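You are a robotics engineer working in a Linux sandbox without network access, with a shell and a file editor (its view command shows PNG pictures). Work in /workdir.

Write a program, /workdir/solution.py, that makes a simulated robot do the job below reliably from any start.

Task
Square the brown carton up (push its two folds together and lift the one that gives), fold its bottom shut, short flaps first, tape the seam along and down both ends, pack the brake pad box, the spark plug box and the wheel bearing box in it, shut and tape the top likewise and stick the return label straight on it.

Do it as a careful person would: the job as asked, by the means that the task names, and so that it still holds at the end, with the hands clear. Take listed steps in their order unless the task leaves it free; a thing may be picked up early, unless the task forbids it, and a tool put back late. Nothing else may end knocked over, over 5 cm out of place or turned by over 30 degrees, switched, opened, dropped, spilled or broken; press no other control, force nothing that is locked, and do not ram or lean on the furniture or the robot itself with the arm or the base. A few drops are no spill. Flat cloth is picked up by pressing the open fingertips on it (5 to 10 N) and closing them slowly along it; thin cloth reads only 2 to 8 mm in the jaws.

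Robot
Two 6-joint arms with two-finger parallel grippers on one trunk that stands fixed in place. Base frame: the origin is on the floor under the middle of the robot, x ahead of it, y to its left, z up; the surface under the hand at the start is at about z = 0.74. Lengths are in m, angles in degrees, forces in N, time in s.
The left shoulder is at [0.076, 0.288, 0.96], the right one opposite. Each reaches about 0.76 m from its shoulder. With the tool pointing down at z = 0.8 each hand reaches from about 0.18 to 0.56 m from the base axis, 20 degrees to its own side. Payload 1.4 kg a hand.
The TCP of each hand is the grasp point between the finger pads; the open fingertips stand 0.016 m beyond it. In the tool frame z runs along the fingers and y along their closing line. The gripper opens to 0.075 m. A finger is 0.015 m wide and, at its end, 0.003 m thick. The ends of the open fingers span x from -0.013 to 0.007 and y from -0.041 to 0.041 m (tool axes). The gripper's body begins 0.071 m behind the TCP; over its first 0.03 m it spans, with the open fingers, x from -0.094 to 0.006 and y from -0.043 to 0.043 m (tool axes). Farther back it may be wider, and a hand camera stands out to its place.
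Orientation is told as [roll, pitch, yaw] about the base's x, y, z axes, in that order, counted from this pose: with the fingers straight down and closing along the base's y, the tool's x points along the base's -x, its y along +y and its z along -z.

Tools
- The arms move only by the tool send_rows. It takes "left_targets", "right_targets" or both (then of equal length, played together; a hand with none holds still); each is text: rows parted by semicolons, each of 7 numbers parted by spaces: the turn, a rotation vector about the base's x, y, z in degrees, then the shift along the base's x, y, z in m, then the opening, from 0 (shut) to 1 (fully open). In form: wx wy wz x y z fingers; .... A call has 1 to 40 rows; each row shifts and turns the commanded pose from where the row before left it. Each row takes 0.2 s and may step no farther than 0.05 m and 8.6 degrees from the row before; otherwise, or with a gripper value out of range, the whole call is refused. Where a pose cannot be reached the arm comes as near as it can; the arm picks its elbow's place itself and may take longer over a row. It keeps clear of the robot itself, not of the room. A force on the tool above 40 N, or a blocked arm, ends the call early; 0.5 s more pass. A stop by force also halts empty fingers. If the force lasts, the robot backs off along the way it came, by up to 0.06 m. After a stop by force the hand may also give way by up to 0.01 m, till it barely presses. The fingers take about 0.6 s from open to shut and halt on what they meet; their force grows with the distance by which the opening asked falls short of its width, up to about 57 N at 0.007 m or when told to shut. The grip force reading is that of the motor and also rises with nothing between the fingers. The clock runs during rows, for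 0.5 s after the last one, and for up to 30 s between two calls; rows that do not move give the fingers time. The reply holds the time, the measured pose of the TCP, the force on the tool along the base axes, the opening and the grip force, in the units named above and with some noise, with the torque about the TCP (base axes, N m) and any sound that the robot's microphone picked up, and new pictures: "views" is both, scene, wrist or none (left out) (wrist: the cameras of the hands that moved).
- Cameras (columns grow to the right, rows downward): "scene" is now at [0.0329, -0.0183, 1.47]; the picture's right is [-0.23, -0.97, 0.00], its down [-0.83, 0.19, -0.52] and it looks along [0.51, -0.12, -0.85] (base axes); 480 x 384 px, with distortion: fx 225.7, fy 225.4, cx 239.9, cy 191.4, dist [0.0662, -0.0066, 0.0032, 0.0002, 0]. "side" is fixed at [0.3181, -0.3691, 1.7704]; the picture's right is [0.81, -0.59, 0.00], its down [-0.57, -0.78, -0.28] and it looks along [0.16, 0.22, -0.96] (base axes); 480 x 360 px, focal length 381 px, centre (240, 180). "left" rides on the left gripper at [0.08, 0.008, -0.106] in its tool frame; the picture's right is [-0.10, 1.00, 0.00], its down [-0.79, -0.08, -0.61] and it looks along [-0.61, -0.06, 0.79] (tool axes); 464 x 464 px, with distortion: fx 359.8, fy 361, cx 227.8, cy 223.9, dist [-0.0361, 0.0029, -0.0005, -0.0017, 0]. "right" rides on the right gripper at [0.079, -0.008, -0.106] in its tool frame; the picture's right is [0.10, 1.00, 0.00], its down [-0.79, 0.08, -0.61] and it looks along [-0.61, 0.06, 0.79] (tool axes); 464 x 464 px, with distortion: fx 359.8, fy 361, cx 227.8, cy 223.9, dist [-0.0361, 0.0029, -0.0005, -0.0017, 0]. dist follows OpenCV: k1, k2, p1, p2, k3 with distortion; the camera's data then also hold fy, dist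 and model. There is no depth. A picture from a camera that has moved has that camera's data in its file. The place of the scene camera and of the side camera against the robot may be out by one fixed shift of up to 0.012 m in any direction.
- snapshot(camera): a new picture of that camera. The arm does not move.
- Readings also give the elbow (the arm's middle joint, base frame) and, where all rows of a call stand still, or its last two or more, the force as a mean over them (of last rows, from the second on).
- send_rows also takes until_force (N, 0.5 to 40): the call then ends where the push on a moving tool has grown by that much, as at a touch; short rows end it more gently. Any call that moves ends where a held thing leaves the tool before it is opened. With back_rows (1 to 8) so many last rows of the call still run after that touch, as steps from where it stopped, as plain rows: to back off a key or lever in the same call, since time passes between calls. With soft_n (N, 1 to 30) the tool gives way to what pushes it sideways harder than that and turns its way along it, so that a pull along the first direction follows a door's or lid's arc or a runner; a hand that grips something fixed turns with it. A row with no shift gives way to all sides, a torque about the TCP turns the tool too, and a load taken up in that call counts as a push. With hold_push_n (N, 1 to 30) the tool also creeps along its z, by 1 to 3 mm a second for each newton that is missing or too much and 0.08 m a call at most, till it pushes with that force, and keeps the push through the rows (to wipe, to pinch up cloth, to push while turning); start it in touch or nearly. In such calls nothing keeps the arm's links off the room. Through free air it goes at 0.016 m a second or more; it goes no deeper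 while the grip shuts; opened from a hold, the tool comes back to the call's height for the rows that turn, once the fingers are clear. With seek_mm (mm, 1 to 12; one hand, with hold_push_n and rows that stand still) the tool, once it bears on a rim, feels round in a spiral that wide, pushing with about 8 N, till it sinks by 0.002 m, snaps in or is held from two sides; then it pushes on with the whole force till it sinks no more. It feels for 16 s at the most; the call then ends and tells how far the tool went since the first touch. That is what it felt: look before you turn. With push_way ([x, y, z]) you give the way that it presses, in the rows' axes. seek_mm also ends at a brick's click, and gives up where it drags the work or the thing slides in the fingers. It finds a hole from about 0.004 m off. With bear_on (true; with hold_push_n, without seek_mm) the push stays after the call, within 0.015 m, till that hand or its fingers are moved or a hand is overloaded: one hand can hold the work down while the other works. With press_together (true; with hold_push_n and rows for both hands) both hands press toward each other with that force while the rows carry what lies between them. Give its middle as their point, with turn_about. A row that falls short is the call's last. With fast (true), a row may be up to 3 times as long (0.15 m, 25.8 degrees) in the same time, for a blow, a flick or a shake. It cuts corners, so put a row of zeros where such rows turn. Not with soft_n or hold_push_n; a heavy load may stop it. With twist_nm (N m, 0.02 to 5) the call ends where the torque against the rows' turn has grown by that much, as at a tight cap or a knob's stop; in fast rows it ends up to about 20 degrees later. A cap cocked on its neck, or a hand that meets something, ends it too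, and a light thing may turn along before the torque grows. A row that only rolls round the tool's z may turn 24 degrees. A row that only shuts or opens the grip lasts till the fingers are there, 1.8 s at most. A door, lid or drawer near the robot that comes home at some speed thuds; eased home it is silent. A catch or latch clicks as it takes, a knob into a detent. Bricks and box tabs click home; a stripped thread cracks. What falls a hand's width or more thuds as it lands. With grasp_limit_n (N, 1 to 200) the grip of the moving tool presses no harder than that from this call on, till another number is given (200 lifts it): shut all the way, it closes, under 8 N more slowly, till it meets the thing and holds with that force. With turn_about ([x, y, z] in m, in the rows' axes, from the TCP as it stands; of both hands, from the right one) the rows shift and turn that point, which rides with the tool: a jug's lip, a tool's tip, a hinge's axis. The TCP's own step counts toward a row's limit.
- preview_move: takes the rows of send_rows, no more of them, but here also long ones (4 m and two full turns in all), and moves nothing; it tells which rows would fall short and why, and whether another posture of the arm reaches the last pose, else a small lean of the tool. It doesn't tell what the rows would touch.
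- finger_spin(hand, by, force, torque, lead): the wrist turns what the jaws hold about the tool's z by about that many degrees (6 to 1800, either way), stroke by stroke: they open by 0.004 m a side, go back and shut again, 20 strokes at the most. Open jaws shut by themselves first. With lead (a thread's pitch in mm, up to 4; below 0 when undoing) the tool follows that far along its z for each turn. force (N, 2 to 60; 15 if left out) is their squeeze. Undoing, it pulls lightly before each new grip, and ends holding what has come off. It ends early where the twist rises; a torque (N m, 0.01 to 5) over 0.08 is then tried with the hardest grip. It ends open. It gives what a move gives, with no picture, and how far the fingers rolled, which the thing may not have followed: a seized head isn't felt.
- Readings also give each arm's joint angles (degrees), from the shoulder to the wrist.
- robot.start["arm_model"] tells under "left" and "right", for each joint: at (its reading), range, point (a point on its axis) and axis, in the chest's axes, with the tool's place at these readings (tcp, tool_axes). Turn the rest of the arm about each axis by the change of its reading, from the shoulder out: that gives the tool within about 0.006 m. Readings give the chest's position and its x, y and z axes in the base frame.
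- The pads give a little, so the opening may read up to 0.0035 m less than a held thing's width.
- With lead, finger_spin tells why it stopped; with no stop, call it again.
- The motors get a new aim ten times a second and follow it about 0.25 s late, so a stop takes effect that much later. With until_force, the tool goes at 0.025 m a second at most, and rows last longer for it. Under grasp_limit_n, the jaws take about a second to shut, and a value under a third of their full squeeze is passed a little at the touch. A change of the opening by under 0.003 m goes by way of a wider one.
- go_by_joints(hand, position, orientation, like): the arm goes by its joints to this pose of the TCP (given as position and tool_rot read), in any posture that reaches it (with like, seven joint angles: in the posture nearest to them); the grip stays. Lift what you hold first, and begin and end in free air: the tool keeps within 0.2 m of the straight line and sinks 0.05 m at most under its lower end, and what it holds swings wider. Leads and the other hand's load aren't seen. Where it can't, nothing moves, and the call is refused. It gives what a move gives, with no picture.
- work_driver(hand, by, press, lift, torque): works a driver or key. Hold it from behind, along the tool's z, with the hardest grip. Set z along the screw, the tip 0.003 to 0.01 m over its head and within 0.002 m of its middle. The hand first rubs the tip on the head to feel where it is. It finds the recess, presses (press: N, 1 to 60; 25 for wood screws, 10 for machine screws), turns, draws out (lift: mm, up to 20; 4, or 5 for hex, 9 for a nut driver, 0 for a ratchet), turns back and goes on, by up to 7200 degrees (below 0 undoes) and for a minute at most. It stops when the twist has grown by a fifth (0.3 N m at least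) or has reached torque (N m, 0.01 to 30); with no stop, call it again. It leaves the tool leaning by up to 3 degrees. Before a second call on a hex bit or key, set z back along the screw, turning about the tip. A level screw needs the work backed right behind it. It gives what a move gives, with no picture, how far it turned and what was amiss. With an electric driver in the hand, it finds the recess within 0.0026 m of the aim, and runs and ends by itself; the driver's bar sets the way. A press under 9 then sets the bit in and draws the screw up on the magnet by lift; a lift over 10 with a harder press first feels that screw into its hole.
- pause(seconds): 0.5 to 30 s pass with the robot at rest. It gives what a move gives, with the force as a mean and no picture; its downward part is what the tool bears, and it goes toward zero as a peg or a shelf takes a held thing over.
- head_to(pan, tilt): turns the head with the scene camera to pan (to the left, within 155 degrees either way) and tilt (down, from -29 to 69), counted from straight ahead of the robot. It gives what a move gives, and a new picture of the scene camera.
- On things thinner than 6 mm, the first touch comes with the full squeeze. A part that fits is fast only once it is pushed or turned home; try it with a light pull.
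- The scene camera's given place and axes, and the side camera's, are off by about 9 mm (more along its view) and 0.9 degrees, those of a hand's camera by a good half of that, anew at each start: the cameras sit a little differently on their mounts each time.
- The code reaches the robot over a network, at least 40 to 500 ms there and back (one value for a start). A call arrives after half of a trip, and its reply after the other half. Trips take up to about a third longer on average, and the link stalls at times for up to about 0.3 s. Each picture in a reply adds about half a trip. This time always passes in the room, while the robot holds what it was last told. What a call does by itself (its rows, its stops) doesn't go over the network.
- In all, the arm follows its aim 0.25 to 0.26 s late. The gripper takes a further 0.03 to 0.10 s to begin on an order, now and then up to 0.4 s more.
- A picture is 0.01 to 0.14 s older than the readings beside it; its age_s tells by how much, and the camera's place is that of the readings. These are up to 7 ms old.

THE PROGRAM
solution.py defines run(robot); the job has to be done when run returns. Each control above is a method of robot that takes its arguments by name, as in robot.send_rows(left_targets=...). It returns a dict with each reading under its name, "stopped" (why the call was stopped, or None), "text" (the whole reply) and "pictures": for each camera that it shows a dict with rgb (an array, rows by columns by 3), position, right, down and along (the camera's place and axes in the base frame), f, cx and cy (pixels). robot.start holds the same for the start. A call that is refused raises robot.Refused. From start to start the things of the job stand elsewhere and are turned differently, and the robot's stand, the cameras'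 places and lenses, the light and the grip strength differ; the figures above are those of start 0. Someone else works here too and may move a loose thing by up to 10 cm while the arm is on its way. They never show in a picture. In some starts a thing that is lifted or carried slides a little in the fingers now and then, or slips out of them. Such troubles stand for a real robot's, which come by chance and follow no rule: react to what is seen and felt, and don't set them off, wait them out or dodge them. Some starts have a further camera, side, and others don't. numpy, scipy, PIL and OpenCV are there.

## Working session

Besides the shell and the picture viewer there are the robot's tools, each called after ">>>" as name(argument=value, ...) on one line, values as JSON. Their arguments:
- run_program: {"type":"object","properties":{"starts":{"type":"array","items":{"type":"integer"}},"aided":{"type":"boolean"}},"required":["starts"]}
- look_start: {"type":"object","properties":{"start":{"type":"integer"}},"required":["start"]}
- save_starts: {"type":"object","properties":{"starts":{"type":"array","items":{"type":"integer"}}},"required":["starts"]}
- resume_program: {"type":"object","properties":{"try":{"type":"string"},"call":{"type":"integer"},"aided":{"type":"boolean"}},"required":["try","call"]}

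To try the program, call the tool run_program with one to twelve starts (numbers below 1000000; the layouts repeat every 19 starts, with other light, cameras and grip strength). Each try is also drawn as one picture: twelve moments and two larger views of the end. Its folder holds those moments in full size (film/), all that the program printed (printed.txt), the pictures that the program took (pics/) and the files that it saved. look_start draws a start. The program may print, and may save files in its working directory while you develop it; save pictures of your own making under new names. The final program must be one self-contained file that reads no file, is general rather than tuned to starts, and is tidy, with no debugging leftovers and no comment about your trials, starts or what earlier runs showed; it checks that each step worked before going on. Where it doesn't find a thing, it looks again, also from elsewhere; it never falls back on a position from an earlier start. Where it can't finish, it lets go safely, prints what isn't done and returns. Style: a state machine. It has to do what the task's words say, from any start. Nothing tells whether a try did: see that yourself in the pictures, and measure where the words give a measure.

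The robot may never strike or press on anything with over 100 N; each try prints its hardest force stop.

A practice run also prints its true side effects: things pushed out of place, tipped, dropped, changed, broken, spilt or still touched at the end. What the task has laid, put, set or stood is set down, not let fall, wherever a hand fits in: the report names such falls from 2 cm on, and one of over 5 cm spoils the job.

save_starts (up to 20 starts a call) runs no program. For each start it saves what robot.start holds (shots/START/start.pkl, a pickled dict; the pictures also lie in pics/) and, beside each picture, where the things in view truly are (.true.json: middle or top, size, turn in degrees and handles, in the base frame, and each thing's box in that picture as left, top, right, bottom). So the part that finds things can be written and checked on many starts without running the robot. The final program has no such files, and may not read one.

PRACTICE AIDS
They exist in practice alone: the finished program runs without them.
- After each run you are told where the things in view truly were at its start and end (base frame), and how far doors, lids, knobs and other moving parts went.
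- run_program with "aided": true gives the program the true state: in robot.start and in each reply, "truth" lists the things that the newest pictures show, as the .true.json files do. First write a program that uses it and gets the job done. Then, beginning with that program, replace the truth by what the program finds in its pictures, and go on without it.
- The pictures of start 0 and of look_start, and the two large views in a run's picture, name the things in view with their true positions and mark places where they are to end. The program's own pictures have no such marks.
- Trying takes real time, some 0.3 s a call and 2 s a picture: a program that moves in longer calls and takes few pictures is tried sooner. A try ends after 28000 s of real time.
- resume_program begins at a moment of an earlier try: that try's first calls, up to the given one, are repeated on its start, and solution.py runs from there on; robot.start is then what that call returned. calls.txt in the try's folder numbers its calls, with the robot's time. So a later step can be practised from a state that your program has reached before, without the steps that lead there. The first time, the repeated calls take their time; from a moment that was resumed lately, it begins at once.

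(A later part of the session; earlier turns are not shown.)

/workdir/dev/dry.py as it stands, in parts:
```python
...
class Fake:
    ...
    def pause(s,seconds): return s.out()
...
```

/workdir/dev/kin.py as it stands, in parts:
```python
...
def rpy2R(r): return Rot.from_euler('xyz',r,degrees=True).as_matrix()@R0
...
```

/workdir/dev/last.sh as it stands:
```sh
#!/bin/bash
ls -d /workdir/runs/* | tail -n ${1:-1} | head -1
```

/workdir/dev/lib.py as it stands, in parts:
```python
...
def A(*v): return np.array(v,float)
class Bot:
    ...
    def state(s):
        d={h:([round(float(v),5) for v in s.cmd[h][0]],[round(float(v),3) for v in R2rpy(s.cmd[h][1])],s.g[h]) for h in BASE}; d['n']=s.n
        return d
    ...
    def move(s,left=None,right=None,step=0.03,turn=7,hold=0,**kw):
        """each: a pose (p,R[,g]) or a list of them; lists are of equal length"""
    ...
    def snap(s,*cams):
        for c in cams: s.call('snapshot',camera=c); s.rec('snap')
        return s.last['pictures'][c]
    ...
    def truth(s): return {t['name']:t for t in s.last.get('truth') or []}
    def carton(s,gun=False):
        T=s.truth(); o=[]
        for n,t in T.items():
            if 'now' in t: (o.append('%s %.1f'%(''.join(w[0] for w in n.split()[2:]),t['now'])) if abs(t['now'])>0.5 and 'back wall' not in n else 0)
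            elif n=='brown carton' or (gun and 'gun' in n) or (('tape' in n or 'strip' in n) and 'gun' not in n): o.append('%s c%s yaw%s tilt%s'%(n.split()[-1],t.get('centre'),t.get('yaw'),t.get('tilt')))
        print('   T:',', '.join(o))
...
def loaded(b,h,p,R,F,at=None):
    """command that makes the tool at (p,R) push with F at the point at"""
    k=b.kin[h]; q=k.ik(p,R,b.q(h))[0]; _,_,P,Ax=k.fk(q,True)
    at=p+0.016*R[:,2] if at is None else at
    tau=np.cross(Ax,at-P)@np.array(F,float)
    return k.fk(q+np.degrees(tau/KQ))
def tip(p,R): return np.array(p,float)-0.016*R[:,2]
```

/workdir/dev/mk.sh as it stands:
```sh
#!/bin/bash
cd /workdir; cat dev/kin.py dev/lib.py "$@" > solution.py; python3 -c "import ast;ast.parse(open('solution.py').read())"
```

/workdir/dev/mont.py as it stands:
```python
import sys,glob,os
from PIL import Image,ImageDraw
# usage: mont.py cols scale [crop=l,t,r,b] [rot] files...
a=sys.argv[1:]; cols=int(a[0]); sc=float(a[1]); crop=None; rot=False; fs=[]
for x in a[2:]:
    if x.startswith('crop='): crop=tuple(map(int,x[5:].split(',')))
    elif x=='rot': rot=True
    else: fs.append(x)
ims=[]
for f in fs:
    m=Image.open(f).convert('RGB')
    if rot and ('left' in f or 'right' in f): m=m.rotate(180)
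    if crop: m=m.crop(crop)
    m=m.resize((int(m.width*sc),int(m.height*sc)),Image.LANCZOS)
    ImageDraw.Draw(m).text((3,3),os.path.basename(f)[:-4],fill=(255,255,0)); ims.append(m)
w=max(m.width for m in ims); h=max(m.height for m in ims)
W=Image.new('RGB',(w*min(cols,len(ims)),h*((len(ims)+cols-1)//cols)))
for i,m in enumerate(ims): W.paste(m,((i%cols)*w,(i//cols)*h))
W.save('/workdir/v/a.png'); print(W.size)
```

>>> resume_program(try="004_start3", call=10, aided=true)

```text
start 3: the program ran to its end; ended at 45 s after 8 calls; force stops 0; side effects: none; picture: runs/006_start3/film.png
truly, at the start (base frame, m): brown carton middle [0.46, -0.21, 0.742], turned -90.0 degrees; brake pad box middle [0.412, 0.026, 0.757], turned -8.0 degrees; brown carton inside top [0.415, -0.21, 0.828], turned -90.0 degrees; spark plug box middle [0.346, 0.133, 0.753], turned 139.0 degrees; wheel bearing box middle [0.501, 0.193, 0.752], turned 81.0 degrees; return label middle [0.585, 0.04, 0.815], turned -90.0 degrees; brown carton front bottom flap middle [0.366, -0.21, 0.742], turned to 0.0 degrees (shut 90.0, open 0.0); brown carton left bottom flap middle [0.37, -0.175, 0.749], turned to 0.0 degrees (shut 90.0, open 0.0); brown carton back bottom flap middle [0.366, -0.38, 0.752], turned to 0.0 degrees (shut 90.0, open 0.0); brown carton left wall middle [0.46, -0.175, 0.749], turned to 2.0 degrees (shut 90.0, open 0.0); brown carton back wall middle [0.46, -0.38, 0.752], turned to 178.0 degrees (shut 90.0, open 0.0); brown carton front top flap middle [0.554, -0.21, 0.742], turned to 0.0 degrees (shut 90.0, open 0.0); brown carton left top flap middle [0.55, -0.175, 0.749], turned to 0.0 degrees (shut 90.0, open 0.0); brown carton back top flap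 middle [0.554, -0.38, 0.752], turned to 0.0 degrees (shut 90.0, open 0.0); red tape gun middle [0.484, -0.631, 0.769], turned 10.0 degrees; label feeder middle [0.611, 0.04, 0.777], turned -90.0 degrees
truly, at the end (base frame, m): brake pad box middle [0.412, 0.026, 0.757], turned -8.0 degrees; brown carton inside top [0.419, -0.128, 0.828], turned -94.0 degrees; spark plug box middle [0.346, 0.133, 0.753], turned 139.0 degrees; wheel bearing box middle [0.501, 0.193, 0.752], turned 81.0 degrees; return label middle [0.585, 0.04, 0.815], turned -90.0 degrees; brown carton right wall middle [0.451, -0.336, 0.745], turned to 2.0 degrees (shut 90.0, open 0.0); brown carton back wall middle [0.453, -0.301, 0.752], turned to 178.0 degrees (shut 90.0, open 0.0); brown carton back bottom flap middle [0.359, -0.295, 0.752], turned to 0.0 degrees (shut 90.0, open 0.0); brown carton right top flap middle [0.541, -0.341, 0.745], turned to -0.0 degrees (shut 90.0, open 0.0); brown carton back top flap middle [0.547, -0.307, 0.752], turned to 0.0 degrees (shut 90.0, open 0.0); brown carton front bottom flap middle [0.37, -0.125, 0.742], turned to 0.0 degrees (shut 90.0, open 0.0); brown carton left wall middle [0.466, -0.096, 0.749], turned to 2.0 degrees (shut 90.0, open 0.0); brown carton left bottom flap middle [0.376, -0.091, 0.749], turned to 0.0 degrees (shut 90.0, open 0.0); brown carton front top flap middle [0.557, -0.137, 0.742], turned to 0.0 degrees (shut 90.0, open 0.0); brown carton left top flap middle [0.556, -0.102, 0.748], turned to 0.3 degrees (shut 90.0, open 0.0); red tape gun middle [0.458, -0.624, 0.769], turned 9.0 degrees
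truly, parts that move: brown carton front bottom flap turns from 90 (shut) to 0 (open) degrees: 0 at the start, 0 to 0 on the way, 0 at the end; brown carton left bottom flap turns from 90 (shut) to 0 (open) degrees: 0 at the start, 0 to 0 on the way, 0 at the end; brown carton back bottom flap turns from 90 (shut) to 0 (open) degrees: 0 at the start, 0 to 0 on the way, 0 at the end; brown carton left wall turns from 90 (shut) to 0 (open) degrees: 2 at the start, 2 to 2 on the way, 2 at the end; brown carton back wall turns from 90 (shut) to 0 (open) degrees: 178 at the start, 178 to 178 on the way, 178 at the end; brown carton front top flap turns from 90 (shut) to 0 (open) degrees: 0 at the start, 0 to 0 on the way, 0 at the end; brown carton left top flap turns from 90 (shut) to 0 (open) degrees: 0 at the start, 0 to 0.3 on the way, 0.3 at the end; brown carton back top flap turns from 90 (shut) to 0 (open) degrees: 0 at the start, 0 to 0 on the way, 0 at the end
#11 t31 l p[0.46 -0.1  0.772] e[6 -4 11] [-2 -2 -1] F[-3 3 1] o0.0003 g42 r p[0.462 -0.513 0.758] e[8 -16  1] [-1 -3 -1] F[0 -5 3] o0.0001 g37
   T: carton c[0.46, -0.21, 0.742] yaw-90.0 tilt0, lw 2.0, rw 2.0
#12 t34 l p[0.456 -0.121 0.783] e[4 3 4] [0 -1 0] F[-3 2 0] o0.0003 g42 r p[0.459 -0.479 0.758] e[11 -10  0] [-2 -3 0] F[0 -1 0] o0.0001 g37
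   T: carton c[0.46, -0.182, 0.742] yaw-91.0 tilt0, lw 2.0, rw 2.0
#13 t36 l p[0.453 -0.148 0.8 ] e[5 3 3] [0 -1 0] F[-4 3 0] o0.0003 g42 r p[0.455 -0.452 0.764] e[14 -11  2] [-3 -3 0] F[0 -1 1] o0.0001 g37
   T: carton c[0.461, -0.154, 0.742] yaw-92.0 tilt0, lw 2.0, rw 2.0
#14 t38 l p[0.446 -0.171 0.812] e[4 5 -5] [0 -1 0] F[-2 1 0] o0.0003 g42 r p[0.447 -0.427 0.768] e[13 -13  1] [-3 -3 0] F[0 -2 1] o0.0001 g37
   T: carton c[0.464, -0.132, 0.742] yaw-93.0 tilt0, lw 2.0, rw 2.0
#15 t40 l p[0.437 -0.196 0.832] e[5 4 -6] [0 -1 0] F[-1 0 0] o0.0003 g42 r p[0.44 -0.4  0.78] e[13 -9 5] [-3 -3 0] F[0 0 1] o0.0001 g38
   T: carton c[0.464, -0.131, 0.742] yaw-94.0 tilt0, rw 2.0, lw 2.0
#16 t43 l p[0.425 -0.217 0.846] e[3  5 -14] [1 0 0] F[-1 1 0] o0.0003 g42 r p[0.43 -0.375 0.786] e[9 -7 2] [-2 -3 0] F[-2 2 2] o0.0001 g38
   T: carton c[0.464, -0.131, 0.742] yaw-94.0 tilt0, rw 2.0, lw 2.0
#17 t45 l p[0.415 -0.24  0.873] e[5 2 -9] [0 0 0] F[-2 3 -1] o0.0003 g42 r p[0.427 -0.354 0.795] e[13 -7 2] [-3 -3 0] F[-1 0 1] o0.0001 g37
   T: rw 2.0, lw 2.0
{'left': ([0.40926, -0.24198, 0.8824], [-57.605, -24.486, -6.381], 0.0), 'right': ([0.41429, -0.34644, 0.79357], [60.099, -2.288, -8.417], 0.0), 'n': 18}
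```

```bash
cd /workdir; cat > dev/x3.py <<'EOF'
def run(robot):
    b=Bot(robot,{'left': ([0.4564, -0.067, 0.7638], [-30, -15, 0], 0.0), 'right': ([0.4541, -0.523, 0.766], [30, -25, 0], 0.0), 'n': 10})
    Rl=rpy2R([-25,-15,0]); Rr=rpy2R([25,-25,0])
    pl=A(0.455,-0.070,0.750); pr=A(0.455,-0.515,0.750)
    for F in (0,6,12,18,24,30,36):
        b.move(left=loaded(b,'left',pl,Rl,(0,-F*0.8,-4-F*0.2)),right=loaded(b,'right',pr,Rr,(0,F,-2-F*0.15)),step=0.006,turn=2,hold=2,views='wrist' if F in(12,24,36) else 'none'); b.carton()
    b.snap('side')
    print(b.state())
EOF
dev/mk.sh dev/x3.py; python3 dev/dry.py 004 8 | grep BAD
```

```text
(no output)
```

>>> resume_program(try="004_start3", call=10, aided=true)

```text
start 3: the program ran to its end; ended at 46 s after 8 calls; force stops 0; side effects: rt carton is still touched; rt carton right is still touched; rt carton left is still touched; picture: runs/007_start3/film.png
truly, at the start (base frame, m): brown carton middle [0.46, -0.21, 0.742], turned -90.0 degrees; brake pad box middle [0.412, 0.026, 0.757], turned -8.0 degrees; brown carton inside top [0.415, -0.21, 0.828], turned -90.0 degrees; spark plug box middle [0.346, 0.133, 0.753], turned 139.0 degrees; wheel bearing box middle [0.501, 0.193, 0.752], turned 81.0 degrees; return label middle [0.585, 0.04, 0.815], turned -90.0 degrees; brown carton front bottom flap middle [0.366, -0.21, 0.742], turned to 0.0 degrees (shut 90.0, open 0.0); brown carton left bottom flap middle [0.37, -0.175, 0.749], turned to 0.0 degrees (shut 90.0, open 0.0); brown carton back bottom flap middle [0.366, -0.38, 0.752], turned to 0.0 degrees (shut 90.0, open 0.0); brown carton left wall middle [0.46, -0.175, 0.749], turned to 2.0 degrees (shut 90.0, open 0.0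); brown carton back wall middle [0.46, -0.38, 0.752], turned to 178.0 degrees (shut 90.0, open 0.0); brown carton front top flap middle [0.554, -0.21, 0.742], turned to 0.0 degrees (shut 90.0, open 0.0); brown carton left top flap middle [0.55, -0.175, 0.749], turned to 0.0 degrees (shut 90.0, open 0.0); brown carton back top flap middle [0.554, -0.38, 0.752], turned to 0.0 degrees (shut 90.0, open 0.0); red tape gun middle [0.484, -0.631, 0.769], turned 10.0 degrees; label feeder middle [0.611, 0.04, 0.777], turned -90.0 degrees
truly, at the end (base frame, m): brown carton middle [0.46, -0.198, 0.742], turned -90.0 degrees; brake pad box middle [0.412, 0.026, 0.757], turned -8.0 degrees; brown carton inside top [0.415, -0.198, 0.829], turned -90.0 degrees; spark plug box middle [0.346, 0.133, 0.753], turned 139.0 degrees; wheel bearing box middle [0.501, 0.193, 0.752], turned 81.0 degrees; return label middle [0.585, 0.04, 0.815], turned -90.0 degrees; brown carton left wall middle [0.46, -0.163, 0.749], turned to 2.0 degrees (shut 90.0, open 0.0); brown carton right wall middle [0.459, -0.403, 0.745], turned to 2.0 degrees (shut 90.0, open 0.0); red tape gun middle [0.458, -0.624, 0.769], turned 10.0 degrees; brown carton left top flap middle [0.55, -0.163, 0.749], turned to 0.0 degrees (shut 90.0, open 0.0); brown carton back wall middle [0.459, -0.368, 0.752], turned to 178.0 degrees (shut 90.0, open 0.0); brown carton right bottom flap middle [0.369, -0.402, 0.745], turned to -0.0 degrees (shut 90.0, open 0.0); brown carton left bottom flap middle [0.37, -0.162, 0.749], turned to 0.0 degrees (shut 90.0, open 0.0); brown carton front top flap middle [0.553, -0.198, 0.742], turned to 0.0 degrees (shut 90.0, open 0.0); brown carton back top flap middle [0.553, -0.368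, 0.752], turned to 0.0 degrees (shut 90.0, open 0.0); brown carton back bottom flap middle [0.365, -0.367, 0.752], turned to 0.0 degrees (shut 90.0, open 0.0)
truly, parts that move: brown carton front bottom flap turns from 90 (shut) to 0 (open) degrees: 0 at the start, 0 to 0 on the way, 0 at the end; brown carton left bottom flap turns from 90 (shut) to 0 (open) degrees: 0 at the start, 0 to 0 on the way, 0 at the end; brown carton back bottom flap turns from 90 (shut) to 0 (open) degrees: 0 at the start, 0 to 0 on the way, 0 at the end; brown carton left wall turns from 90 (shut) to 0 (open) degrees: 2 at the start, 2 to 2 on the way, 2 at the end; brown carton back wall turns from 90 (shut) to 0 (open) degrees: 178 at the start, 178 to 178 on the way, 178 at the end; brown carton front top flap turns from 90 (shut) to 0 (open) degrees: 0 at the start, 0 to 0 on the way, 0 at the end; brown carton left top flap turns from 90 (shut) to 0 (open) degrees: 0 at the start, 0 to 0 on the way, 0 at the end; brown carton back top flap turns from 90 (shut) to 0 (open) degrees: 0 at the start, 0 to 0 on the way, 0 at the end
#11 t32 l p[0.459 -0.071 0.762] e[16 -14 32] [-6 -4 -1] F[-3 4 6] o0.0003 g42 r p[0.462 -0.52  0.757] e[11 -5 13] [1 -3 -1] F[0 -4 7] o0.0001 g37
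   T: carton c[0.46, -0.21, 0.742] yaw-90.0 tilt0, rw 2.0, lw 2.0
#12 t34 l p[0.458 -0.073 0.762] e[17 7 24] [-1 -2 0] F[-3 8 8] o0.0003 g42 r p[0.462 -0.517 0.757] e[20 -37 15] [-6 -6 -2] F[-1 -7 6] o0.0001 g37
   T: carton c[0.46, -0.21, 0.742] yaw-90.0 tilt0, rw 2.0, lw 2.0
#13 t36 l p[0.458 -0.08  0.763] e[21 23 16] [2 -2 2] F[-3 10 9] o0.0003 g42 r p[0.46 -0.492 0.757] e[29 -46 14] [-9 -8 -1] F[-1 -8 6] o0.0001 g37
   T: carton c[0.46, -0.198, 0.742] yaw-90.0 tilt0, lw 2.0, rw 2.0
#14 t39 l p[0.457 -0.081 0.763] e[26 44 6] [6 -1 4] F[-2 14 10] o0.0003 g42 r p[0.46 -0.49  0.757] e[40 -76 10] [-15 -12 -1] F[0 -14  8] o0.0001 g37
   T: carton c[0.46, -0.198, 0.742] yaw-90.0 tilt0, lw 2.0, rw 2.0
#15 t41 l p[0.456 -0.083 0.764] e[32 64 -4] [9 -1 6] F[-4 18 10] o0.0003 g42 r p[0.459 -0.487 0.755] e[49 -102  2] [-21 -16 -2] F[0 -17  8] o0.0001 g38
   T: carton c[0.46, -0.198, 0.742] yaw-90.0 tilt0, lw 2.0, rw 2.0
#16 t43 l p[0.456 -0.084 0.764] e[40 82 -15] [13 0 9] F[-2 23 13] o0.0003 g42 r p[0.459 -0.484 0.755] e[59 -127  -7] [-27 -20 -1] F[0 -22  8] o0.0001 g37
   T: carton c[0.46, -0.198, 0.742] yaw-90.0 tilt0, lw 2.0, rw 2.0
#17 t45 l p[0.456 -0.086 0.765] e[49 100 -26] [17 1 11] F[-2 27 13] o0.0003 g42 r p[0.459 -0.482 0.755] e[68 -149 -18] [-32 -24  0] F[0 -30  9] o0.0001 g37
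   T: carton c[0.46, -0.198, 0.742] yaw-90.0 tilt0, lw 2.0, rw 2.0
{'left': ([0.40689, -0.18642, 0.79134], [-45.671, -17.982, -6.716], 0.0), 'right': ([0.39047, -0.33321, 0.77304], [61.61, 3.154, -7.539], 0.0), 'n': 18}
```

```bash
cd /workdir; cat > dev/x3.py <<'EOF'
def run(robot):
    b=Bot(robot); b.show=lambda h:None
    yl=0.06; yr=-0.35
    def T(tag):
        t=b.truth(); c=t.get('brown carton',{}); w=t.get('brown carton left wall',t.get('brown carton right wall',{}))
        print(tag,'Fl',b.F('left').round(),'Fr',b.F('right').round(),'roll',b.r['left_tool_rot'][0],b.r['right_tool_rot'][0],'z',b.r['left_position'][2],b.r['right_position'][2],c.get('centre'),c.get('tilt'),w.get('now'))
    b.move(left=(A(0.44,0.1,0.9),rpy2R([0,-10,0]),0),right=(A(0.44,-0.39,0.9),rpy2R([0,-10,0]),0))
    for rl,rr in[(-25,0),(-14,14),(0,0),(0,25),(-45,45)]:
        Rl=rpy2R([rl,-10,0]); Rr=rpy2R([rr,-10,0])
        b.snap('side'); t=b.truth(); c=t['brown carton left wall']['centre']; yl=c[1]+0.085; yr=yl-0.41
        if t['brown carton left wall']['now']>5: break
        pl=tip(A(c[0]-0.005,yl+0.02,0.738),Rl); pr=tip(A(c[0]-0.005,yr-0.02,0.738),Rr)
        b.move(left=[(pl+0.06*Z,Rl),loaded(b,'left',pl,Rl,(0,0,-4))],right=[(pr+0.06*Z,Rr),loaded(b,'right',pr,Rr,(0,0,-3))],step=0.015)
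        pl=pl-0.02*Y; pr=pr+0.02*Y
        print('variant',rl,rr)
        for F,zl,zr in[(8,-5,-3),(22,-7,-3),(22,-7,2),(22,-7,5),(22,-7,-3),(22,2,-6),(22,5,-6),(22,-5,-4)]:
            b.move(left=loaded(b,'left',pl,Rl,(0,-F,zl)),right=loaded(b,'right',pr,Rr,(0,F,zr)),step=0.008,turn=3,hold=2,views='wrist' if zl>3 or zr>3 else 'none')
            if zl>3 or zr>3: T('  %d %d %d'%(F,zl,zr))
        b.move(left=[(pl+0.02*Y,Rl),(pl+0.02*Y+0.08*Z,Rl)],right=[(pr-0.02*Y,Rr),(pr-0.02*Y+0.08*Z,Rr)])
    b.snap('side')
    print(b.state())
EOF
dev/mk.sh dev/x3.py
```

```text
(no output)
```

>>> run_program(starts=[14], aided=true)

```text
start 14: the program ran to its end; ended at 124 s after 57 calls; force stops 1, the hardest at 40 N; side effects: none; picture: runs/008_start14/film.png
truly, at the start (base frame, m): brown carton middle [0.46, -0.06, 0.742], turned -90.0 degrees; brake pad box middle [0.321, 0.267, 0.757], turned -93.0 degrees; brown carton inside top [0.415, -0.06, 0.828], turned -90.0 degrees; spark plug box middle [0.365, 0.119, 0.753], turned -65.0 degrees; wheel bearing box middle [0.545, 0.323, 0.752], turned 61.0 degrees; return label middle [0.585, 0.19, 0.815], turned -90.0 degrees; brown carton front bottom flap middle [0.366, -0.06, 0.742], turned to 0.0 degrees (shut 90.0, open 0.0); brown carton left bottom flap middle [0.37, -0.025, 0.749], turned to 0.0 degrees (shut 90.0, open 0.0); brown carton back bottom flap middle [0.366, -0.23, 0.752], turned to 0.0 degrees (shut 90.0, open 0.0); brown carton left wall middle [0.46, -0.025, 0.749], turned to 2.0 degrees (shut 90.0, open 0.0); brown carton back wall middle [0.46, -0.23, 0.752], turned to 178.0 degrees (shut 90.0, open 0.0); brown carton left top flap middle [0.55, -0.025, 0.749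], turned to 0.0 degrees (shut 90.0, open 0.0); brown carton front top flap middle [0.554, -0.06, 0.742], turned to 0.0 degrees (shut 90.0, open 0.0); label feeder middle [0.611, 0.19, 0.777], turned -90.0 degrees; brown carton back top flap middle [0.554, -0.23, 0.752], turned to 0.0 degrees (shut 90.0, open 0.0)
truly, at the end (base frame, m): brake pad box middle [0.321, 0.267, 0.757], turned -93.0 degrees; brown carton inside top [0.418, -0.085, 0.828], turned -87.0 degrees; spark plug box middle [0.365, 0.119, 0.753], turned -65.0 degrees; wheel bearing box middle [0.545, 0.323, 0.752], turned 61.0 degrees; return label middle [0.585, 0.19, 0.815], turned -90.0 degrees; brown carton right wall middle [0.472, -0.287, 0.745], turned to 2.0 degrees (shut 90.0, open 0.0); brown carton right bottom flap middle [0.382, -0.292, 0.745], turned to 0.0 degrees (shut 90.0, open 0.0); brown carton back wall middle [0.47, -0.252, 0.752], turned to 178.0 degrees (shut 90.0, open 0.0); brown carton left wall middle [0.46, -0.047, 0.749], turned to 2.0 degrees (shut 90.0, open 0.0); red tape gun middle [0.5, -0.531, 0.769], turned 6.0 degrees; brown carton back bottom flap middle [0.377, -0.257, 0.752], turned to 0.0 degrees (shut 90.0, open 0.0); brown carton right top flap middle [0.562, -0.283, 0.745], turned to 0.0 degrees (shut 90.0, open 0.0); brown carton left bottom flap middle [0.371, -0.052, 0.749], turned to 0.0 degrees (shut 90.0, open 0.0); brown carton left top flap middle [0.55, -0.043, 0.749], turned to 0.0 degrees (shut 90.0, open 0.0); brown carton back top flap middle [0.564, -0.248, 0.752], turned to 0.0 degrees (shut 90.0, open 0.0); brown carton front bottom flap middle [0.368, -0.087, 0.742], turned to 0.0 degrees (shut 90.0, open 0.0)
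truly, parts that move: brown carton front bottom flap turns from 90 (shut) to 0 (open) degrees: 0 at the start, 0 to 0 on the way, 0 at the end; brown carton left bottom flap turns from 90 (shut) to 0 (open) degrees: 0 at the start, 0 to 0 on the way, 0 at the end; brown carton back bottom flap turns from 90 (shut) to 0 (open) degrees: 0 at the start, 0 to 0 on the way, 0 at the end; brown carton left wall turns from 90 (shut) to 0 (open) degrees: 2 at the start, 2 to 2.9 on the way, 2 at the end; brown carton back wall turns from 90 (shut) to 0 (open) degrees: 178 at the start, 177.1 to 178 on the way, 178 at the end; brown carton left top flap turns from 90 (shut) to 0 (open) degrees: 0 at the start, 0 to 0 on the way, 0 at the end; brown carton front top flap turns from 90 (shut) to 0 (open) degrees: 0 at the start, 0 to 0 on the way, 0 at the end; brown carton back top flap turns from 90 (shut) to 0 (open) degrees: 0 at the start, 0 to 0 on the way, 0 at the end
variant -25 0
  22 -7 5 Fl [-3. 19.  6.] Fr [  1. -20.   2.] roll -26.7 -1.2 z 0.7516 0.7573 [0.458, -0.069, 0.742] 0 2.0
  22 5 -6 Fl [-2. 19. -2.] Fr [  1. -21.   8.] roll -27.1 -1.2 z 0.7552 0.7557 [0.461, -0.068, 0.743] 1 2.4
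variant -14 14
  22 -7 5 Fl [-2. 19.  6.] Fr [ -1. -21.  -0.] roll -16.6 13.9 z 0.7539 0.7581 [0.459, -0.078, 0.742] 0 2.0
  22 5 -6 Fl [-2. 20. -1.] Fr [  0. -22.   8.] roll -16.6 13.7 z 0.7594 0.7564 [0.462, -0.078, 0.744] 1 2.9
variant 0 0
  22 -7 5 Fl [-3. 21.  6.] Fr [ -0. -22.  -0.] roll -1.9 -0.1 z 0.7569 0.7572 [0.462, -0.079, 0.742] 0 2.0
  22 5 -6 Fl [ 1.  1. -1.] Fr [ 0. -2.  2.] roll -0.6 -1.3 z 0.7579 0.7571 [0.463, -0.079, 0.743] 0 2.0
variant 0 25
  22 -7 5 Fl [-3. 24.  9.] Fr [ -0. -24.   1.] roll -0.9 26.9 z 0.7572 0.758 [0.464, -0.077, 0.742] 0 2.0
  22 5 -6 Fl [0. 1. 0.] Fr [ 0. -1.  1.] roll 0.7 25.6 z 0.7602 0.7572 [0.465, -0.077, 0.744] 1 2.0
variant -45 45
  22 -7 5 Fl [-1.  1.  1.] Fr [ 1. -0. -1.] roll -51.9 61.8 z 0.776 0.784 [0.465, -0.077, 0.742] 0 2.0
  22 5 -6 Fl [ 0. -1. -2.] Fr [-0.  0.  2.] roll -59.4 58.4 z 0.8104 0.7716 None None 2.0
{'left': ([0.45704, 0.07431, 0.82914], [-45.0, -10.0, -0.0], 0.0), 'right': ([0.45704, -0.39831, 0.82914], [45.0, -10.0, 0.0], 0.0), 'n': 57}
```

```bash
cd /workdir; cat > dev/x3.py <<'EOF'
def run(robot):
    b=Bot(robot); b.show=lambda h:None
    def T(tag):
        t=b.truth(); c=t.get('brown carton',{}); w=t.get('brown carton left wall',t.get('brown carton right wall',{}))
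        print(tag,'Fl',b.F('left').round(),'Fr',b.F('right').round(),'roll',b.r['left_tool_rot'][0],b.r['right_tool_rot'][0],'z',b.r['left_position'][2],b.r['right_position'][2],c.get('centre'),c.get('tilt'),w.get('now'),b.r['stopped'] or '')
    b.move(left=(A(0.44,0.1,0.9),rpy2R([0,-10,0]),0),right=(A(0.44,-0.39,0.9),rpy2R([0,-10,0]),0))
    for rl,rr,side in[(-14,14,'r'),(-14,14,'l')]:
        Rl=rpy2R([rl,-10,0]); Rr=rpy2R([rr,-10,0])
        b.snap('side'); t=b.truth(); c=t['brown carton left wall']['centre']; yl=c[1]+0.085; yr=yl-0.41
        if t['brown carton left wall']['now']>5: break
        pl=tip(A(c[0]-0.005,yl+0.02,0.738),Rl); pr=tip(A(c[0]-0.005,yr-0.02,0.738),Rr)
        b.move(left=[(pl+0.06*Z,Rl),loaded(b,'left',pl,Rl,(0,0,-4))],right=[(pr+0.06*Z,Rr),loaded(b,'right',pr,Rr,(0,0,-3))],step=0.015)
        pl=pl-0.02*Y; pr=pr+0.02*Y
        print('variant',rl,rr,side,b.n)
        for F,dz in[(8,-0.01),(20,-0.01),(20,0.015),(20,0.025),(20,0.035),(20,0.05),(20,0.07)]:
            b.move(left=loaded(b,'left',pl+dz*Z*(side=='l'),Rl,(0,-F,-5*(side!='l'))),right=loaded(b,'right',pr+dz*Z*(side=='r'),Rr,(0,F,-5*(side!='r'))),step=0.005,turn=3,hold=2,views='wrist' if dz>0 else 'none')
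            if dz>0:T('  %d %.3f'%(F,dz))
        b.snap('side'); t=b.truth()
        if t['brown carton left wall']['now']>5: break
        b.move(left=[(pl,Rl),(pl+0.02*Y,Rl),(pl+0.02*Y+0.08*Z,Rl)],right=[(pr,Rr),(pr-0.02*Y,Rr),(pr-0.02*Y+0.08*Z,Rr)],step=0.015)
    print(b.state())
EOF
dev/mk.sh dev/x3.py
```

```text
(no output)
```

>>> run_program(starts=[14], aided=true)

```text
start 14: the program ran to its end; ended at 25 s after 11 calls; force stops 0; side effects: rt carton left is still touched; rt carton right is still touched; picture: runs/009_start14/film.png
truly, at the start (base frame, m): brown carton middle [0.46, -0.06, 0.742], turned -90.0 degrees; brake pad box middle [0.321, 0.267, 0.757], turned -93.0 degrees; brown carton inside top [0.415, -0.06, 0.828], turned -90.0 degrees; spark plug box middle [0.365, 0.119, 0.753], turned -65.0 degrees; wheel bearing box middle [0.545, 0.323, 0.752], turned 61.0 degrees; return label middle [0.585, 0.19, 0.815], turned -90.0 degrees; brown carton front bottom flap middle [0.366, -0.06, 0.742], turned to 0.0 degrees (shut 90.0, open 0.0); brown carton left bottom flap middle [0.37, -0.025, 0.749], turned to 0.0 degrees (shut 90.0, open 0.0); brown carton back bottom flap middle [0.366, -0.23, 0.752], turned to 0.0 degrees (shut 90.0, open 0.0); brown carton left wall middle [0.46, -0.025, 0.749], turned to 2.0 degrees (shut 90.0, open 0.0); brown carton back wall middle [0.46, -0.23, 0.752], turned to 178.0 degrees (shut 90.0, open 0.0); brown carton left top flap middle [0.55, -0.025, 0.749], turned to 0.0 degrees (shut 90.0, open 0.0); brown carton front top flap middle [0.554, -0.06, 0.742], turned to 0.0 degrees (shut 90.0, open 0.0); label feeder middle [0.611, 0.19, 0.777], turned -90.0 degrees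; brown carton back top flap middle [0.554, -0.23, 0.752], turned to 0.0 degrees (shut 90.0, open 0.0)
truly, at the end (base frame, m): brown carton middle [0.46, -0.072, 0.742], turned -89.0 degrees; brake pad box middle [0.321, 0.267, 0.757], turned -93.0 degrees; brown carton inside top [0.416, -0.073, 0.829], turned -89.0 degrees; spark plug box middle [0.365, 0.119, 0.753], turned -65.0 degrees; wheel bearing box middle [0.545, 0.323, 0.752], turned 61.0 degrees; return label middle [0.585, 0.19, 0.815], turned -90.0 degrees; brown carton left wall middle [0.459, -0.03, 0.78], turned to 23.5 degrees (shut 90.0, open 0.0); brown carton right wall middle [0.464, -0.271, 0.776], turned to 23.5 degrees (shut 90.0, open 0.0); brown carton left bottom flap middle [0.37, -0.031, 0.78], turned to 0.0 degrees (shut 90.0, open 0.0); brown carton right bottom flap middle [0.374, -0.273, 0.776], turned to -0.0 degrees (shut 90.0, open 0.0); brown carton back wall middle [0.463, -0.228, 0.813], turned to 156.5 degrees (shut 90.0, open 0.0); brown carton left top flap middle [0.549, -0.028, 0.78], turned to 0.0 degrees (shut 90.0, open 0.0); red tape gun middle [0.484, -0.481, 0.769], turned 10.0 degrees; brown carton front bottom flap middle [0.366, -0.074, 0.742], turned to 0.0 degrees (shut 90.0, open 0.0); brown carton back bottom flap middle [0.369, -0.23, 0.813], turned to 0.0 degrees (shut 90.0, open 0.0); brown carton back top flap middle [0.557, -0.227, 0.813], turned to 0.0 degrees (shut 90.0, open 0.0)
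truly, parts that move: brown carton front bottom flap turns from 90 (shut) to 0 (open) degrees: 0 at the start, 0 to 0 on the way, 0 at the end; brown carton left bottom flap turns from 90 (shut) to 0 (open) degrees: 0 at the start, 0 to 0 on the way, 0 at the end; brown carton back bottom flap turns from 90 (shut) to 0 (open) degrees: 0 at the start, 0 to 0 on the way, 0 at the end; brown carton left wall turns from 90 (shut) to 0 (open) degrees: 2 at the start, 2 to 23.5 on the way, 23.5 at the end; brown carton back wall turns from 90 (shut) to 0 (open) degrees: 178 at the start, 156.5 to 178 on the way, 156.5 at the end; brown carton left top flap turns from 90 (shut) to 0 (open) degrees: 0 at the start, 0 to 0 on the way, 0 at the end; brown carton front top flap turns from 90 (shut) to 0 (open) degrees: 0 at the start, 0 to 0 on the way, 0 at the end; brown carton back top flap turns from 90 (shut) to 0 (open) degrees: 0 at the start, 0 to 0 on the way, 0 at the end
variant -14 14 r 3
  20 0.015 Fl [-2. 16.  3.] Fr [  2. -21.  -2.] roll -16.8 13.4 z 0.7538 0.7586 [0.459, -0.072, 0.742] 0 2.0 
  20 0.025 Fl [-1. 17.  4.] Fr [  0. -20.  -1.] roll -16.8 13.3 z 0.7538 0.7664 [0.46, -0.072, 0.742] 0 4.6 
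  20 0.035 Fl [-2. 17.  3.] Fr [ -0. -20.  -1.] roll -16.7 13.3 z 0.7538 0.7786 [0.46, -0.072, 0.742] 0 8.8 
  20 0.050 Fl [-3. 16.  3.] Fr [ -1. -19.   1.] roll -16.7 13.3 z 0.7538 0.7951 [0.46, -0.072, 0.742] 0 14.5 
  20 0.070 Fl [-2. 16.  3.] Fr [  0. -18.   3.] roll -16.7 14.0 z 0.7538 0.8199 [0.46, -0.072, 0.742] 0 23.5 
{'left': ([0.444, -0.0304, 0.7815], [-31.591, -12.706, -3.57], 0.0), 'right': ([0.43055, -0.26352, 0.83787], [32.293, -4.375, 0.457], 0.0), 'n': 11}
```

```bash
cd /workdir
cat > dev/x4.py <<'EOF'
def run(robot):
    b=Bot(robot,{'left': ([0.444, -0.0304, 0.7815], [-31.591, -12.706, -3.57], 0.0), 'right': ([0.43055, -0.26352, 0.83787], [32.293, -4.375, 0.457], 0.0), 'n': 11}); b.show=lambda h:None
    def T(tag):
        t=b.truth(); c=t.get('brown carton',{}); w=t.get('brown carton left wall',t.get('brown carton right wall',{}))
        print(b.n,tag,'Fl',b.F('left').round(),'Fr',b.F('right').round(),'p',b.r['right_position'],c.get('centre'),c.get('yaw'),c.get('tilt'),w.get('now'),b.r['stopped'] or '')
    def go(th,tau,rl):
        t=math.radians(th); Rl=rpy2R([rl,-10,0]); Rr=rpy2R([14+min(th-25,60)*0.3,-10,0])
        pl=tip(A(0.455,0.055,0.738),Rl); pr=tip(A(0.455,-0.19-0.165*math.cos(t),0.738+0.16*math.sin(t)),Rr)
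        d=A(0,0.24+0.17*math.cos(t),-0.17*math.sin(t)); L=np.linalg.norm(d); F=d/L*tau*L/(0.24*0.17*math.sin(t))
        return dict(left=loaded(b,'left',pl,Rl,(0,-F[1]*0.8,-5)),right=loaded(b,'right',pr,Rr,F))
    for th,tau,rl in[(30,.6,-14),(37,.6,-14),(45,.6,-18),(55,.5,-25),(65,.5,-30),(75,.5,-35),(85,.5,-40),(95,.5,-45),(80,0,-45),(65,0,-45),(50,0,-45),(35,0,-45)]:
        b.move(**go(th,tau,rl),step=0.008,turn=3,hold=2,views='both' if th in(55,95,35) else 'wrist'); T('%d'%th)
    b.pause(10); b.snap('side'); T('later')
    print(b.state())
EOF
dev/mk.sh dev/x4.py; python3 dev/dry.py 009 11 | grep BAD
```

```text
(no output)
```

>>> resume_program(try="009_start14", call=11, aided=true)

```text
start 14: the program ran to its end; ended at 62 s after 14 calls; force stops 0; side effects: rt carton left is still touched; rt carton right is still touched; picture: runs/010_start14/film.png
truly, at the start (base frame, m): brown carton middle [0.46, -0.06, 0.742], turned -90.0 degrees; brake pad box middle [0.321, 0.267, 0.757], turned -93.0 degrees; brown carton inside top [0.415, -0.06, 0.828], turned -90.0 degrees; spark plug box middle [0.365, 0.119, 0.753], turned -65.0 degrees; wheel bearing box middle [0.545, 0.323, 0.752], turned 61.0 degrees; return label middle [0.585, 0.19, 0.815], turned -90.0 degrees; brown carton front bottom flap middle [0.366, -0.06, 0.742], turned to 0.0 degrees (shut 90.0, open 0.0); brown carton left bottom flap middle [0.37, -0.025, 0.749], turned to 0.0 degrees (shut 90.0, open 0.0); brown carton back bottom flap middle [0.366, -0.23, 0.752], turned to 0.0 degrees (shut 90.0, open 0.0); brown carton left wall middle [0.46, -0.025, 0.749], turned to 2.0 degrees (shut 90.0, open 0.0); brown carton back wall middle [0.46, -0.23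, 0.752], turned to 178.0 degrees (shut 90.0, open 0.0); brown carton left top flap middle [0.55, -0.025, 0.749], turned to 0.0 degrees (shut 90.0, open 0.0); brown carton front top flap middle [0.554, -0.06, 0.742], turned to 0.0 degrees (shut 90.0, open 0.0); label feeder middle [0.611, 0.19, 0.777], turned -90.0 degrees; brown carton back top flap middle [0.554, -0.23, 0.752], turned to 0.0 degrees (shut 90.0, open 0.0)
truly, at the end (base frame, m): brown carton middle [0.46, -0.068, 0.742], turned -89.0 degrees; brake pad box middle [0.321, 0.267, 0.757], turned -93.0 degrees; brown carton inside top [0.415, -0.068, 0.829], turned -89.0 degrees; spark plug box middle [0.365, 0.119, 0.753], turned -65.0 degrees; wheel bearing box middle [0.545, 0.323, 0.752], turned 61.0 degrees; return label middle [0.585, 0.19, 0.815], turned -90.0 degrees; brown carton left wall middle [0.459, -0.012, 0.799], turned to 39.0 degrees (shut 90.0, open 0.0); brown carton right wall middle [0.462, -0.255, 0.796], turned to 39.0 degrees (shut 90.0, open 0.0); brown carton left bottom flap middle [0.369, -0.014, 0.799], turned to 0.0 degrees (shut 90.0, open 0.0); brown carton right bottom flap middle [0.372, -0.256, 0.796], turned to -0.0 degrees (shut 90.0, open 0.0); brown carton back wall middle [0.461, -0.2, 0.853], turned to 141.0 degrees (shut 90.0, open 0.0); brown carton left top flap middle [0.549, -0.011, 0.799], turned to 0.0 degrees (shut 90.0, open 0.0); brown carton back bottom flap middle [0.368, -0.201, 0.853], turned to 0.0 degrees (shut 90.0, open 0.0); brown carton front bottom flap middle [0.366, -0.069, 0.742], turned to 0.0 degrees (shut 90.0, open 0.0); brown carton back top flap middle [0.555, -0.199, 0.853], turned to 0.0 degrees (shut 90.0, open 0.0); brown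 carton front top flap middle [0.554, -0.066, 0.742], turned to 0.1 degrees (shut 90.0, open 0.0)
truly, parts that move: brown carton front bottom flap turns from 90 (shut) to 0 (open) degrees: 0 at the start, 0 to 0 on the way, 0 at the end; brown carton left bottom flap turns from 90 (shut) to 0 (open) degrees: 0 at the start, 0 to 0 on the way, 0 at the end; brown carton back bottom flap turns from 90 (shut) to 0 (open) degrees: 0 at the start, 0 to 0 on the way, 0 at the end; brown carton left wall turns from 90 (shut) to 0 (open) degrees: 2 at the start, 2 to 92.1 on the way, 39 at the end; brown carton back wall turns from 90 (shut) to 0 (open) degrees: 178 at the start, 87.9 to 178 on the way, 141 at the end; brown carton left top flap turns from 90 (shut) to 0 (open) degrees: 0 at the start, 0 to 0 on the way, 0 at the end; brown carton front top flap turns from 90 (shut) to 0 (open) degrees: 0 at the start, 0 to 0.1 on the way, 0.1 at the end; brown carton back top flap turns from 90 (shut) to 0 (open) degrees: 0 at the start, 0 to 0 on the way, 0 at the end
12 30 Fl [-3.  9.  4.] Fr [  2. -13.   3.] p [0.4525, -0.3477, 0.826] [0.46, -0.072, 0.742] -89.0 0 25.7 
13 37 Fl [-3.  6.  4.] Fr [  0. -11.   2.] p [0.4521, -0.3428, 0.836] [0.46, -0.072, 0.742] -89.0 0 29.4 
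14 45 Fl [0. 4. 4.] Fr [ 0. -9.  4.] p [0.452, -0.3323, 0.8541] [0.46, -0.072, 0.742] -89.0 0 36.6 
15 55 Fl [2. 3. 6.] Fr [-1. -8.  4.] p [0.4525, -0.3148, 0.8748] [0.46, -0.072, 0.742] -89.0 0 46.1 
16 65 Fl [0. 1. 4.] Fr [ 2. -2.  1.] p [0.4517, -0.264, 0.8914] [0.46, -0.072, 0.743] -89.0 0 67.0 
17 75 Fl [-0.  1.  2.] Fr [ 2. -2.  1.] p [0.4498, -0.2415, 0.8952] [0.46, -0.072, 0.743] -89.0 1 74.8 
18 85 Fl [-1. -0.  2.] Fr [ 2. -3. -0.] p [0.45, -0.2168, 0.8987] [0.459, -0.07, 0.754] -90.0 5 77.4 
19 95 Fl [-0. -0.  2.] Fr [ 4. -3.  0.] p [0.449, -0.1873, 0.8972] [0.458, -0.069, 0.753] -90.0 4 92.1 
20 80 Fl [-0. -1.  2.] Fr [ 0.  0. -0.] p [0.4496, -0.2272, 0.8965] [0.459, -0.068, 0.754] -90.0 5 72.4 
21 65 Fl [-1. -1.  4.] Fr [-1.  1. -0.] p [0.45, -0.2648, 0.8908] [0.458, -0.068, 0.745] -90.0 1 64.9 
22 50 Fl [-1. -2.  3.] Fr [-1.  0.  1.] p [0.4529, -0.2993, 0.884] [0.46, -0.068, 0.742] -90.0 0 53.9 
23 35 Fl [-1. -2.  3.] Fr [ 0. -1.  1.] p [0.4546, -0.3287, 0.8547] [0.46, -0.068, 0.742] -89.0 0 39.5 
25 later Fl [ 0. -0.  4.] Fr [-0. -1.  1.] p [0.4547, -0.3294, 0.8531] [0.46, -0.068, 0.742] -89.0 0 39.0 
{'left': ([0.44262, 0.0758, 0.72892], [-41.44, -7.959, -0.011], 0.0), 'right': ([0.45233, -0.32983, 0.84484], [17.0, -10.002, -0.0], 0.0), 'n': 25}
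```

```bash
cd /workdir; P=$(dev/last.sh); python3 dev/mont.py 4 0.8 rot $P/c015_{scene,right}.png $P/c019_{scene,right,left}.png $P/c023_{scene,right}.png $P/c025_side.png
```

```text
(1536, 742)
```

View /workdir/v/a.png

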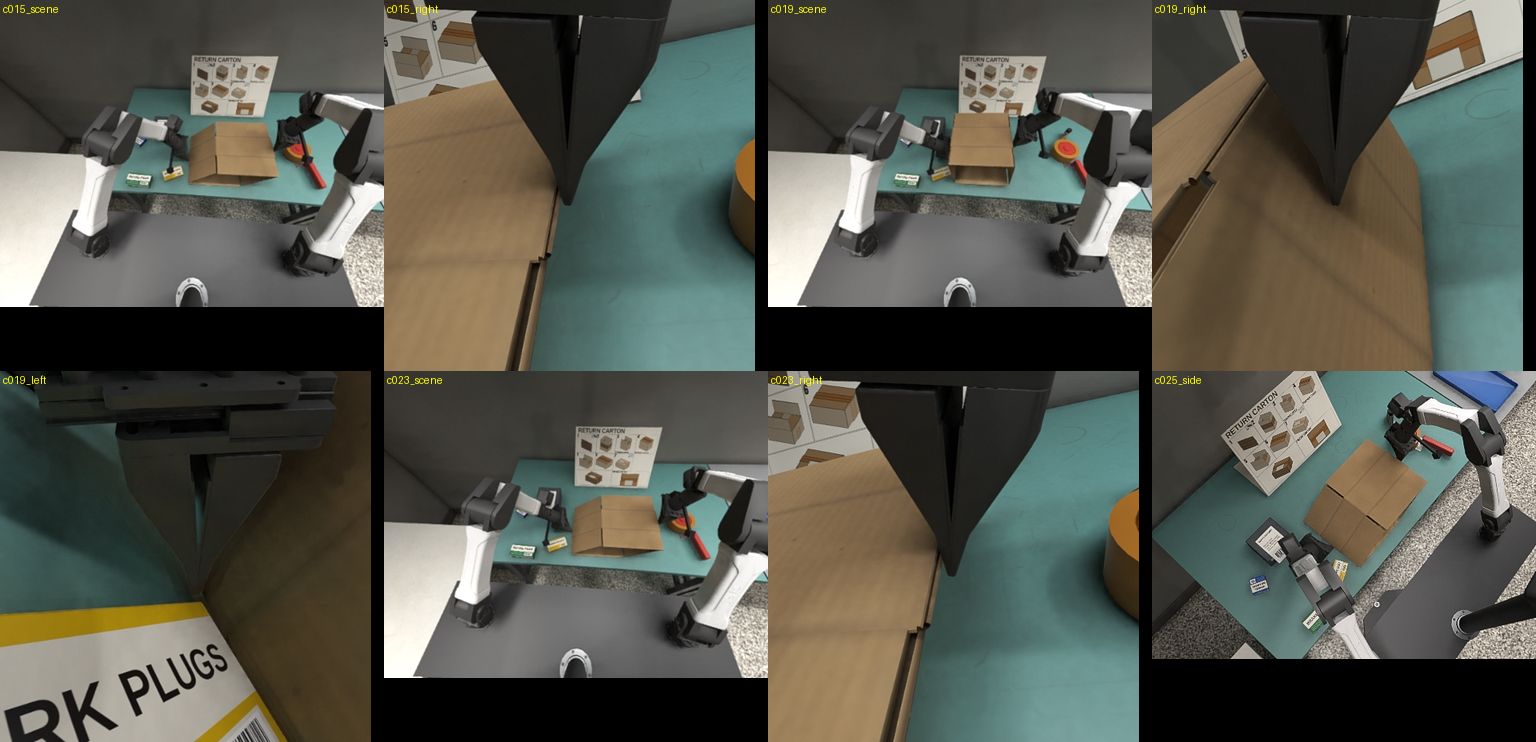

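```bash
cd /workdir; cat > dev/st.py <<'EOF'
import sys,pickle,glob
L=pickle.load(open(glob.glob(f'/workdir/runs/{sys.argv[1]}_*/log.pkl')[0],'rb'))
e=[e for e in L if len(sys.argv)<3 or e['n']<=int(sys.argv[2])][-1]; print('STATE=%r'%e['state'])
EOF
cat > dev/rs.sh <<'EOF'
#!/bin/bash
# rs.sh try call files...
cd /workdir; python3 dev/st.py $1 $2 > /tmp/st.py; t=$1; c=$2; shift 2; dev/mk.sh /tmp/st.py "$@"; python3 dev/dry.py $t $c 2>&1 | grep -E "BAD|Error|line"
EOF
chmod +x dev/rs.sh
cat > dev/x4.py <<'EOF'
def run(robot):
    b=Bot(robot,STATE); b.show=lambda h:None
    def T(tag):
        t=b.truth(); c=t.get('brown carton',{}); w=t.get('brown carton left wall',t.get('brown carton right wall',{}))
        print(b.n,tag,'Fl',b.F('left').round(),'Fr',b.F('right').round(),'p',b.r['right_position'],c.get('centre'),c.get('yaw'),c.get('tilt'),w.get('now'),b.r['stopped'] or '')
    def go(th,tau,rl,rr=None,rad=0.16):
        t=math.radians(th); Rl=rpy2R([rl,-10,0]); Rr=rpy2R([rr or 14+min(th-25,60)*0.3,-10,0])
        pl=tip(A(0.455,0.057,0.738),Rl); pr=tip(A(0.455,-0.19-rad*math.cos(t),0.738+rad*math.sin(t)),Rr)
        d=A(0,0.24+0.17*math.cos(t),-0.17*math.sin(t)); L=np.linalg.norm(d); F=d/L*tau*L/(0.24*0.17*math.sin(t))
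        return dict(left=loaded(b,'left',pl,Rl,(0,-F[1]*0.8,-5)),right=loaded(b,'right',pr,Rr,F))
    b.pause(3)
    p,R=b.cmd['right']; b.move(right=(p+A(0,-0.17,0.0),R),step=0.02); b.snap('side'); T('free'); b.pause(5); b.snap('side'); T('free')
    b.move(**{'right':go(30,0,-45,30,0.14)['right']})
    for th,tau,rl in[(60,.3,-45),(90,.3,-50),(105,.4,-55),(120,.4,-60),(130,.4,-60)]:
        b.move(**go(th,tau,rl,30,0.14),step=0.012,turn=3,hold=2,views='scene'); T('%d'%th)
    b.pause(3)
    p,R=b.cmd['right']; b.move(right=(p+A(0,-0.25,0.03),R),step=0.02); b.snap('side'); T('free'); b.pause(10); b.snap('side'); T('free')
EOF
dev/rs.sh 010 19 dev/x4.py
```

```text
(no output)
```

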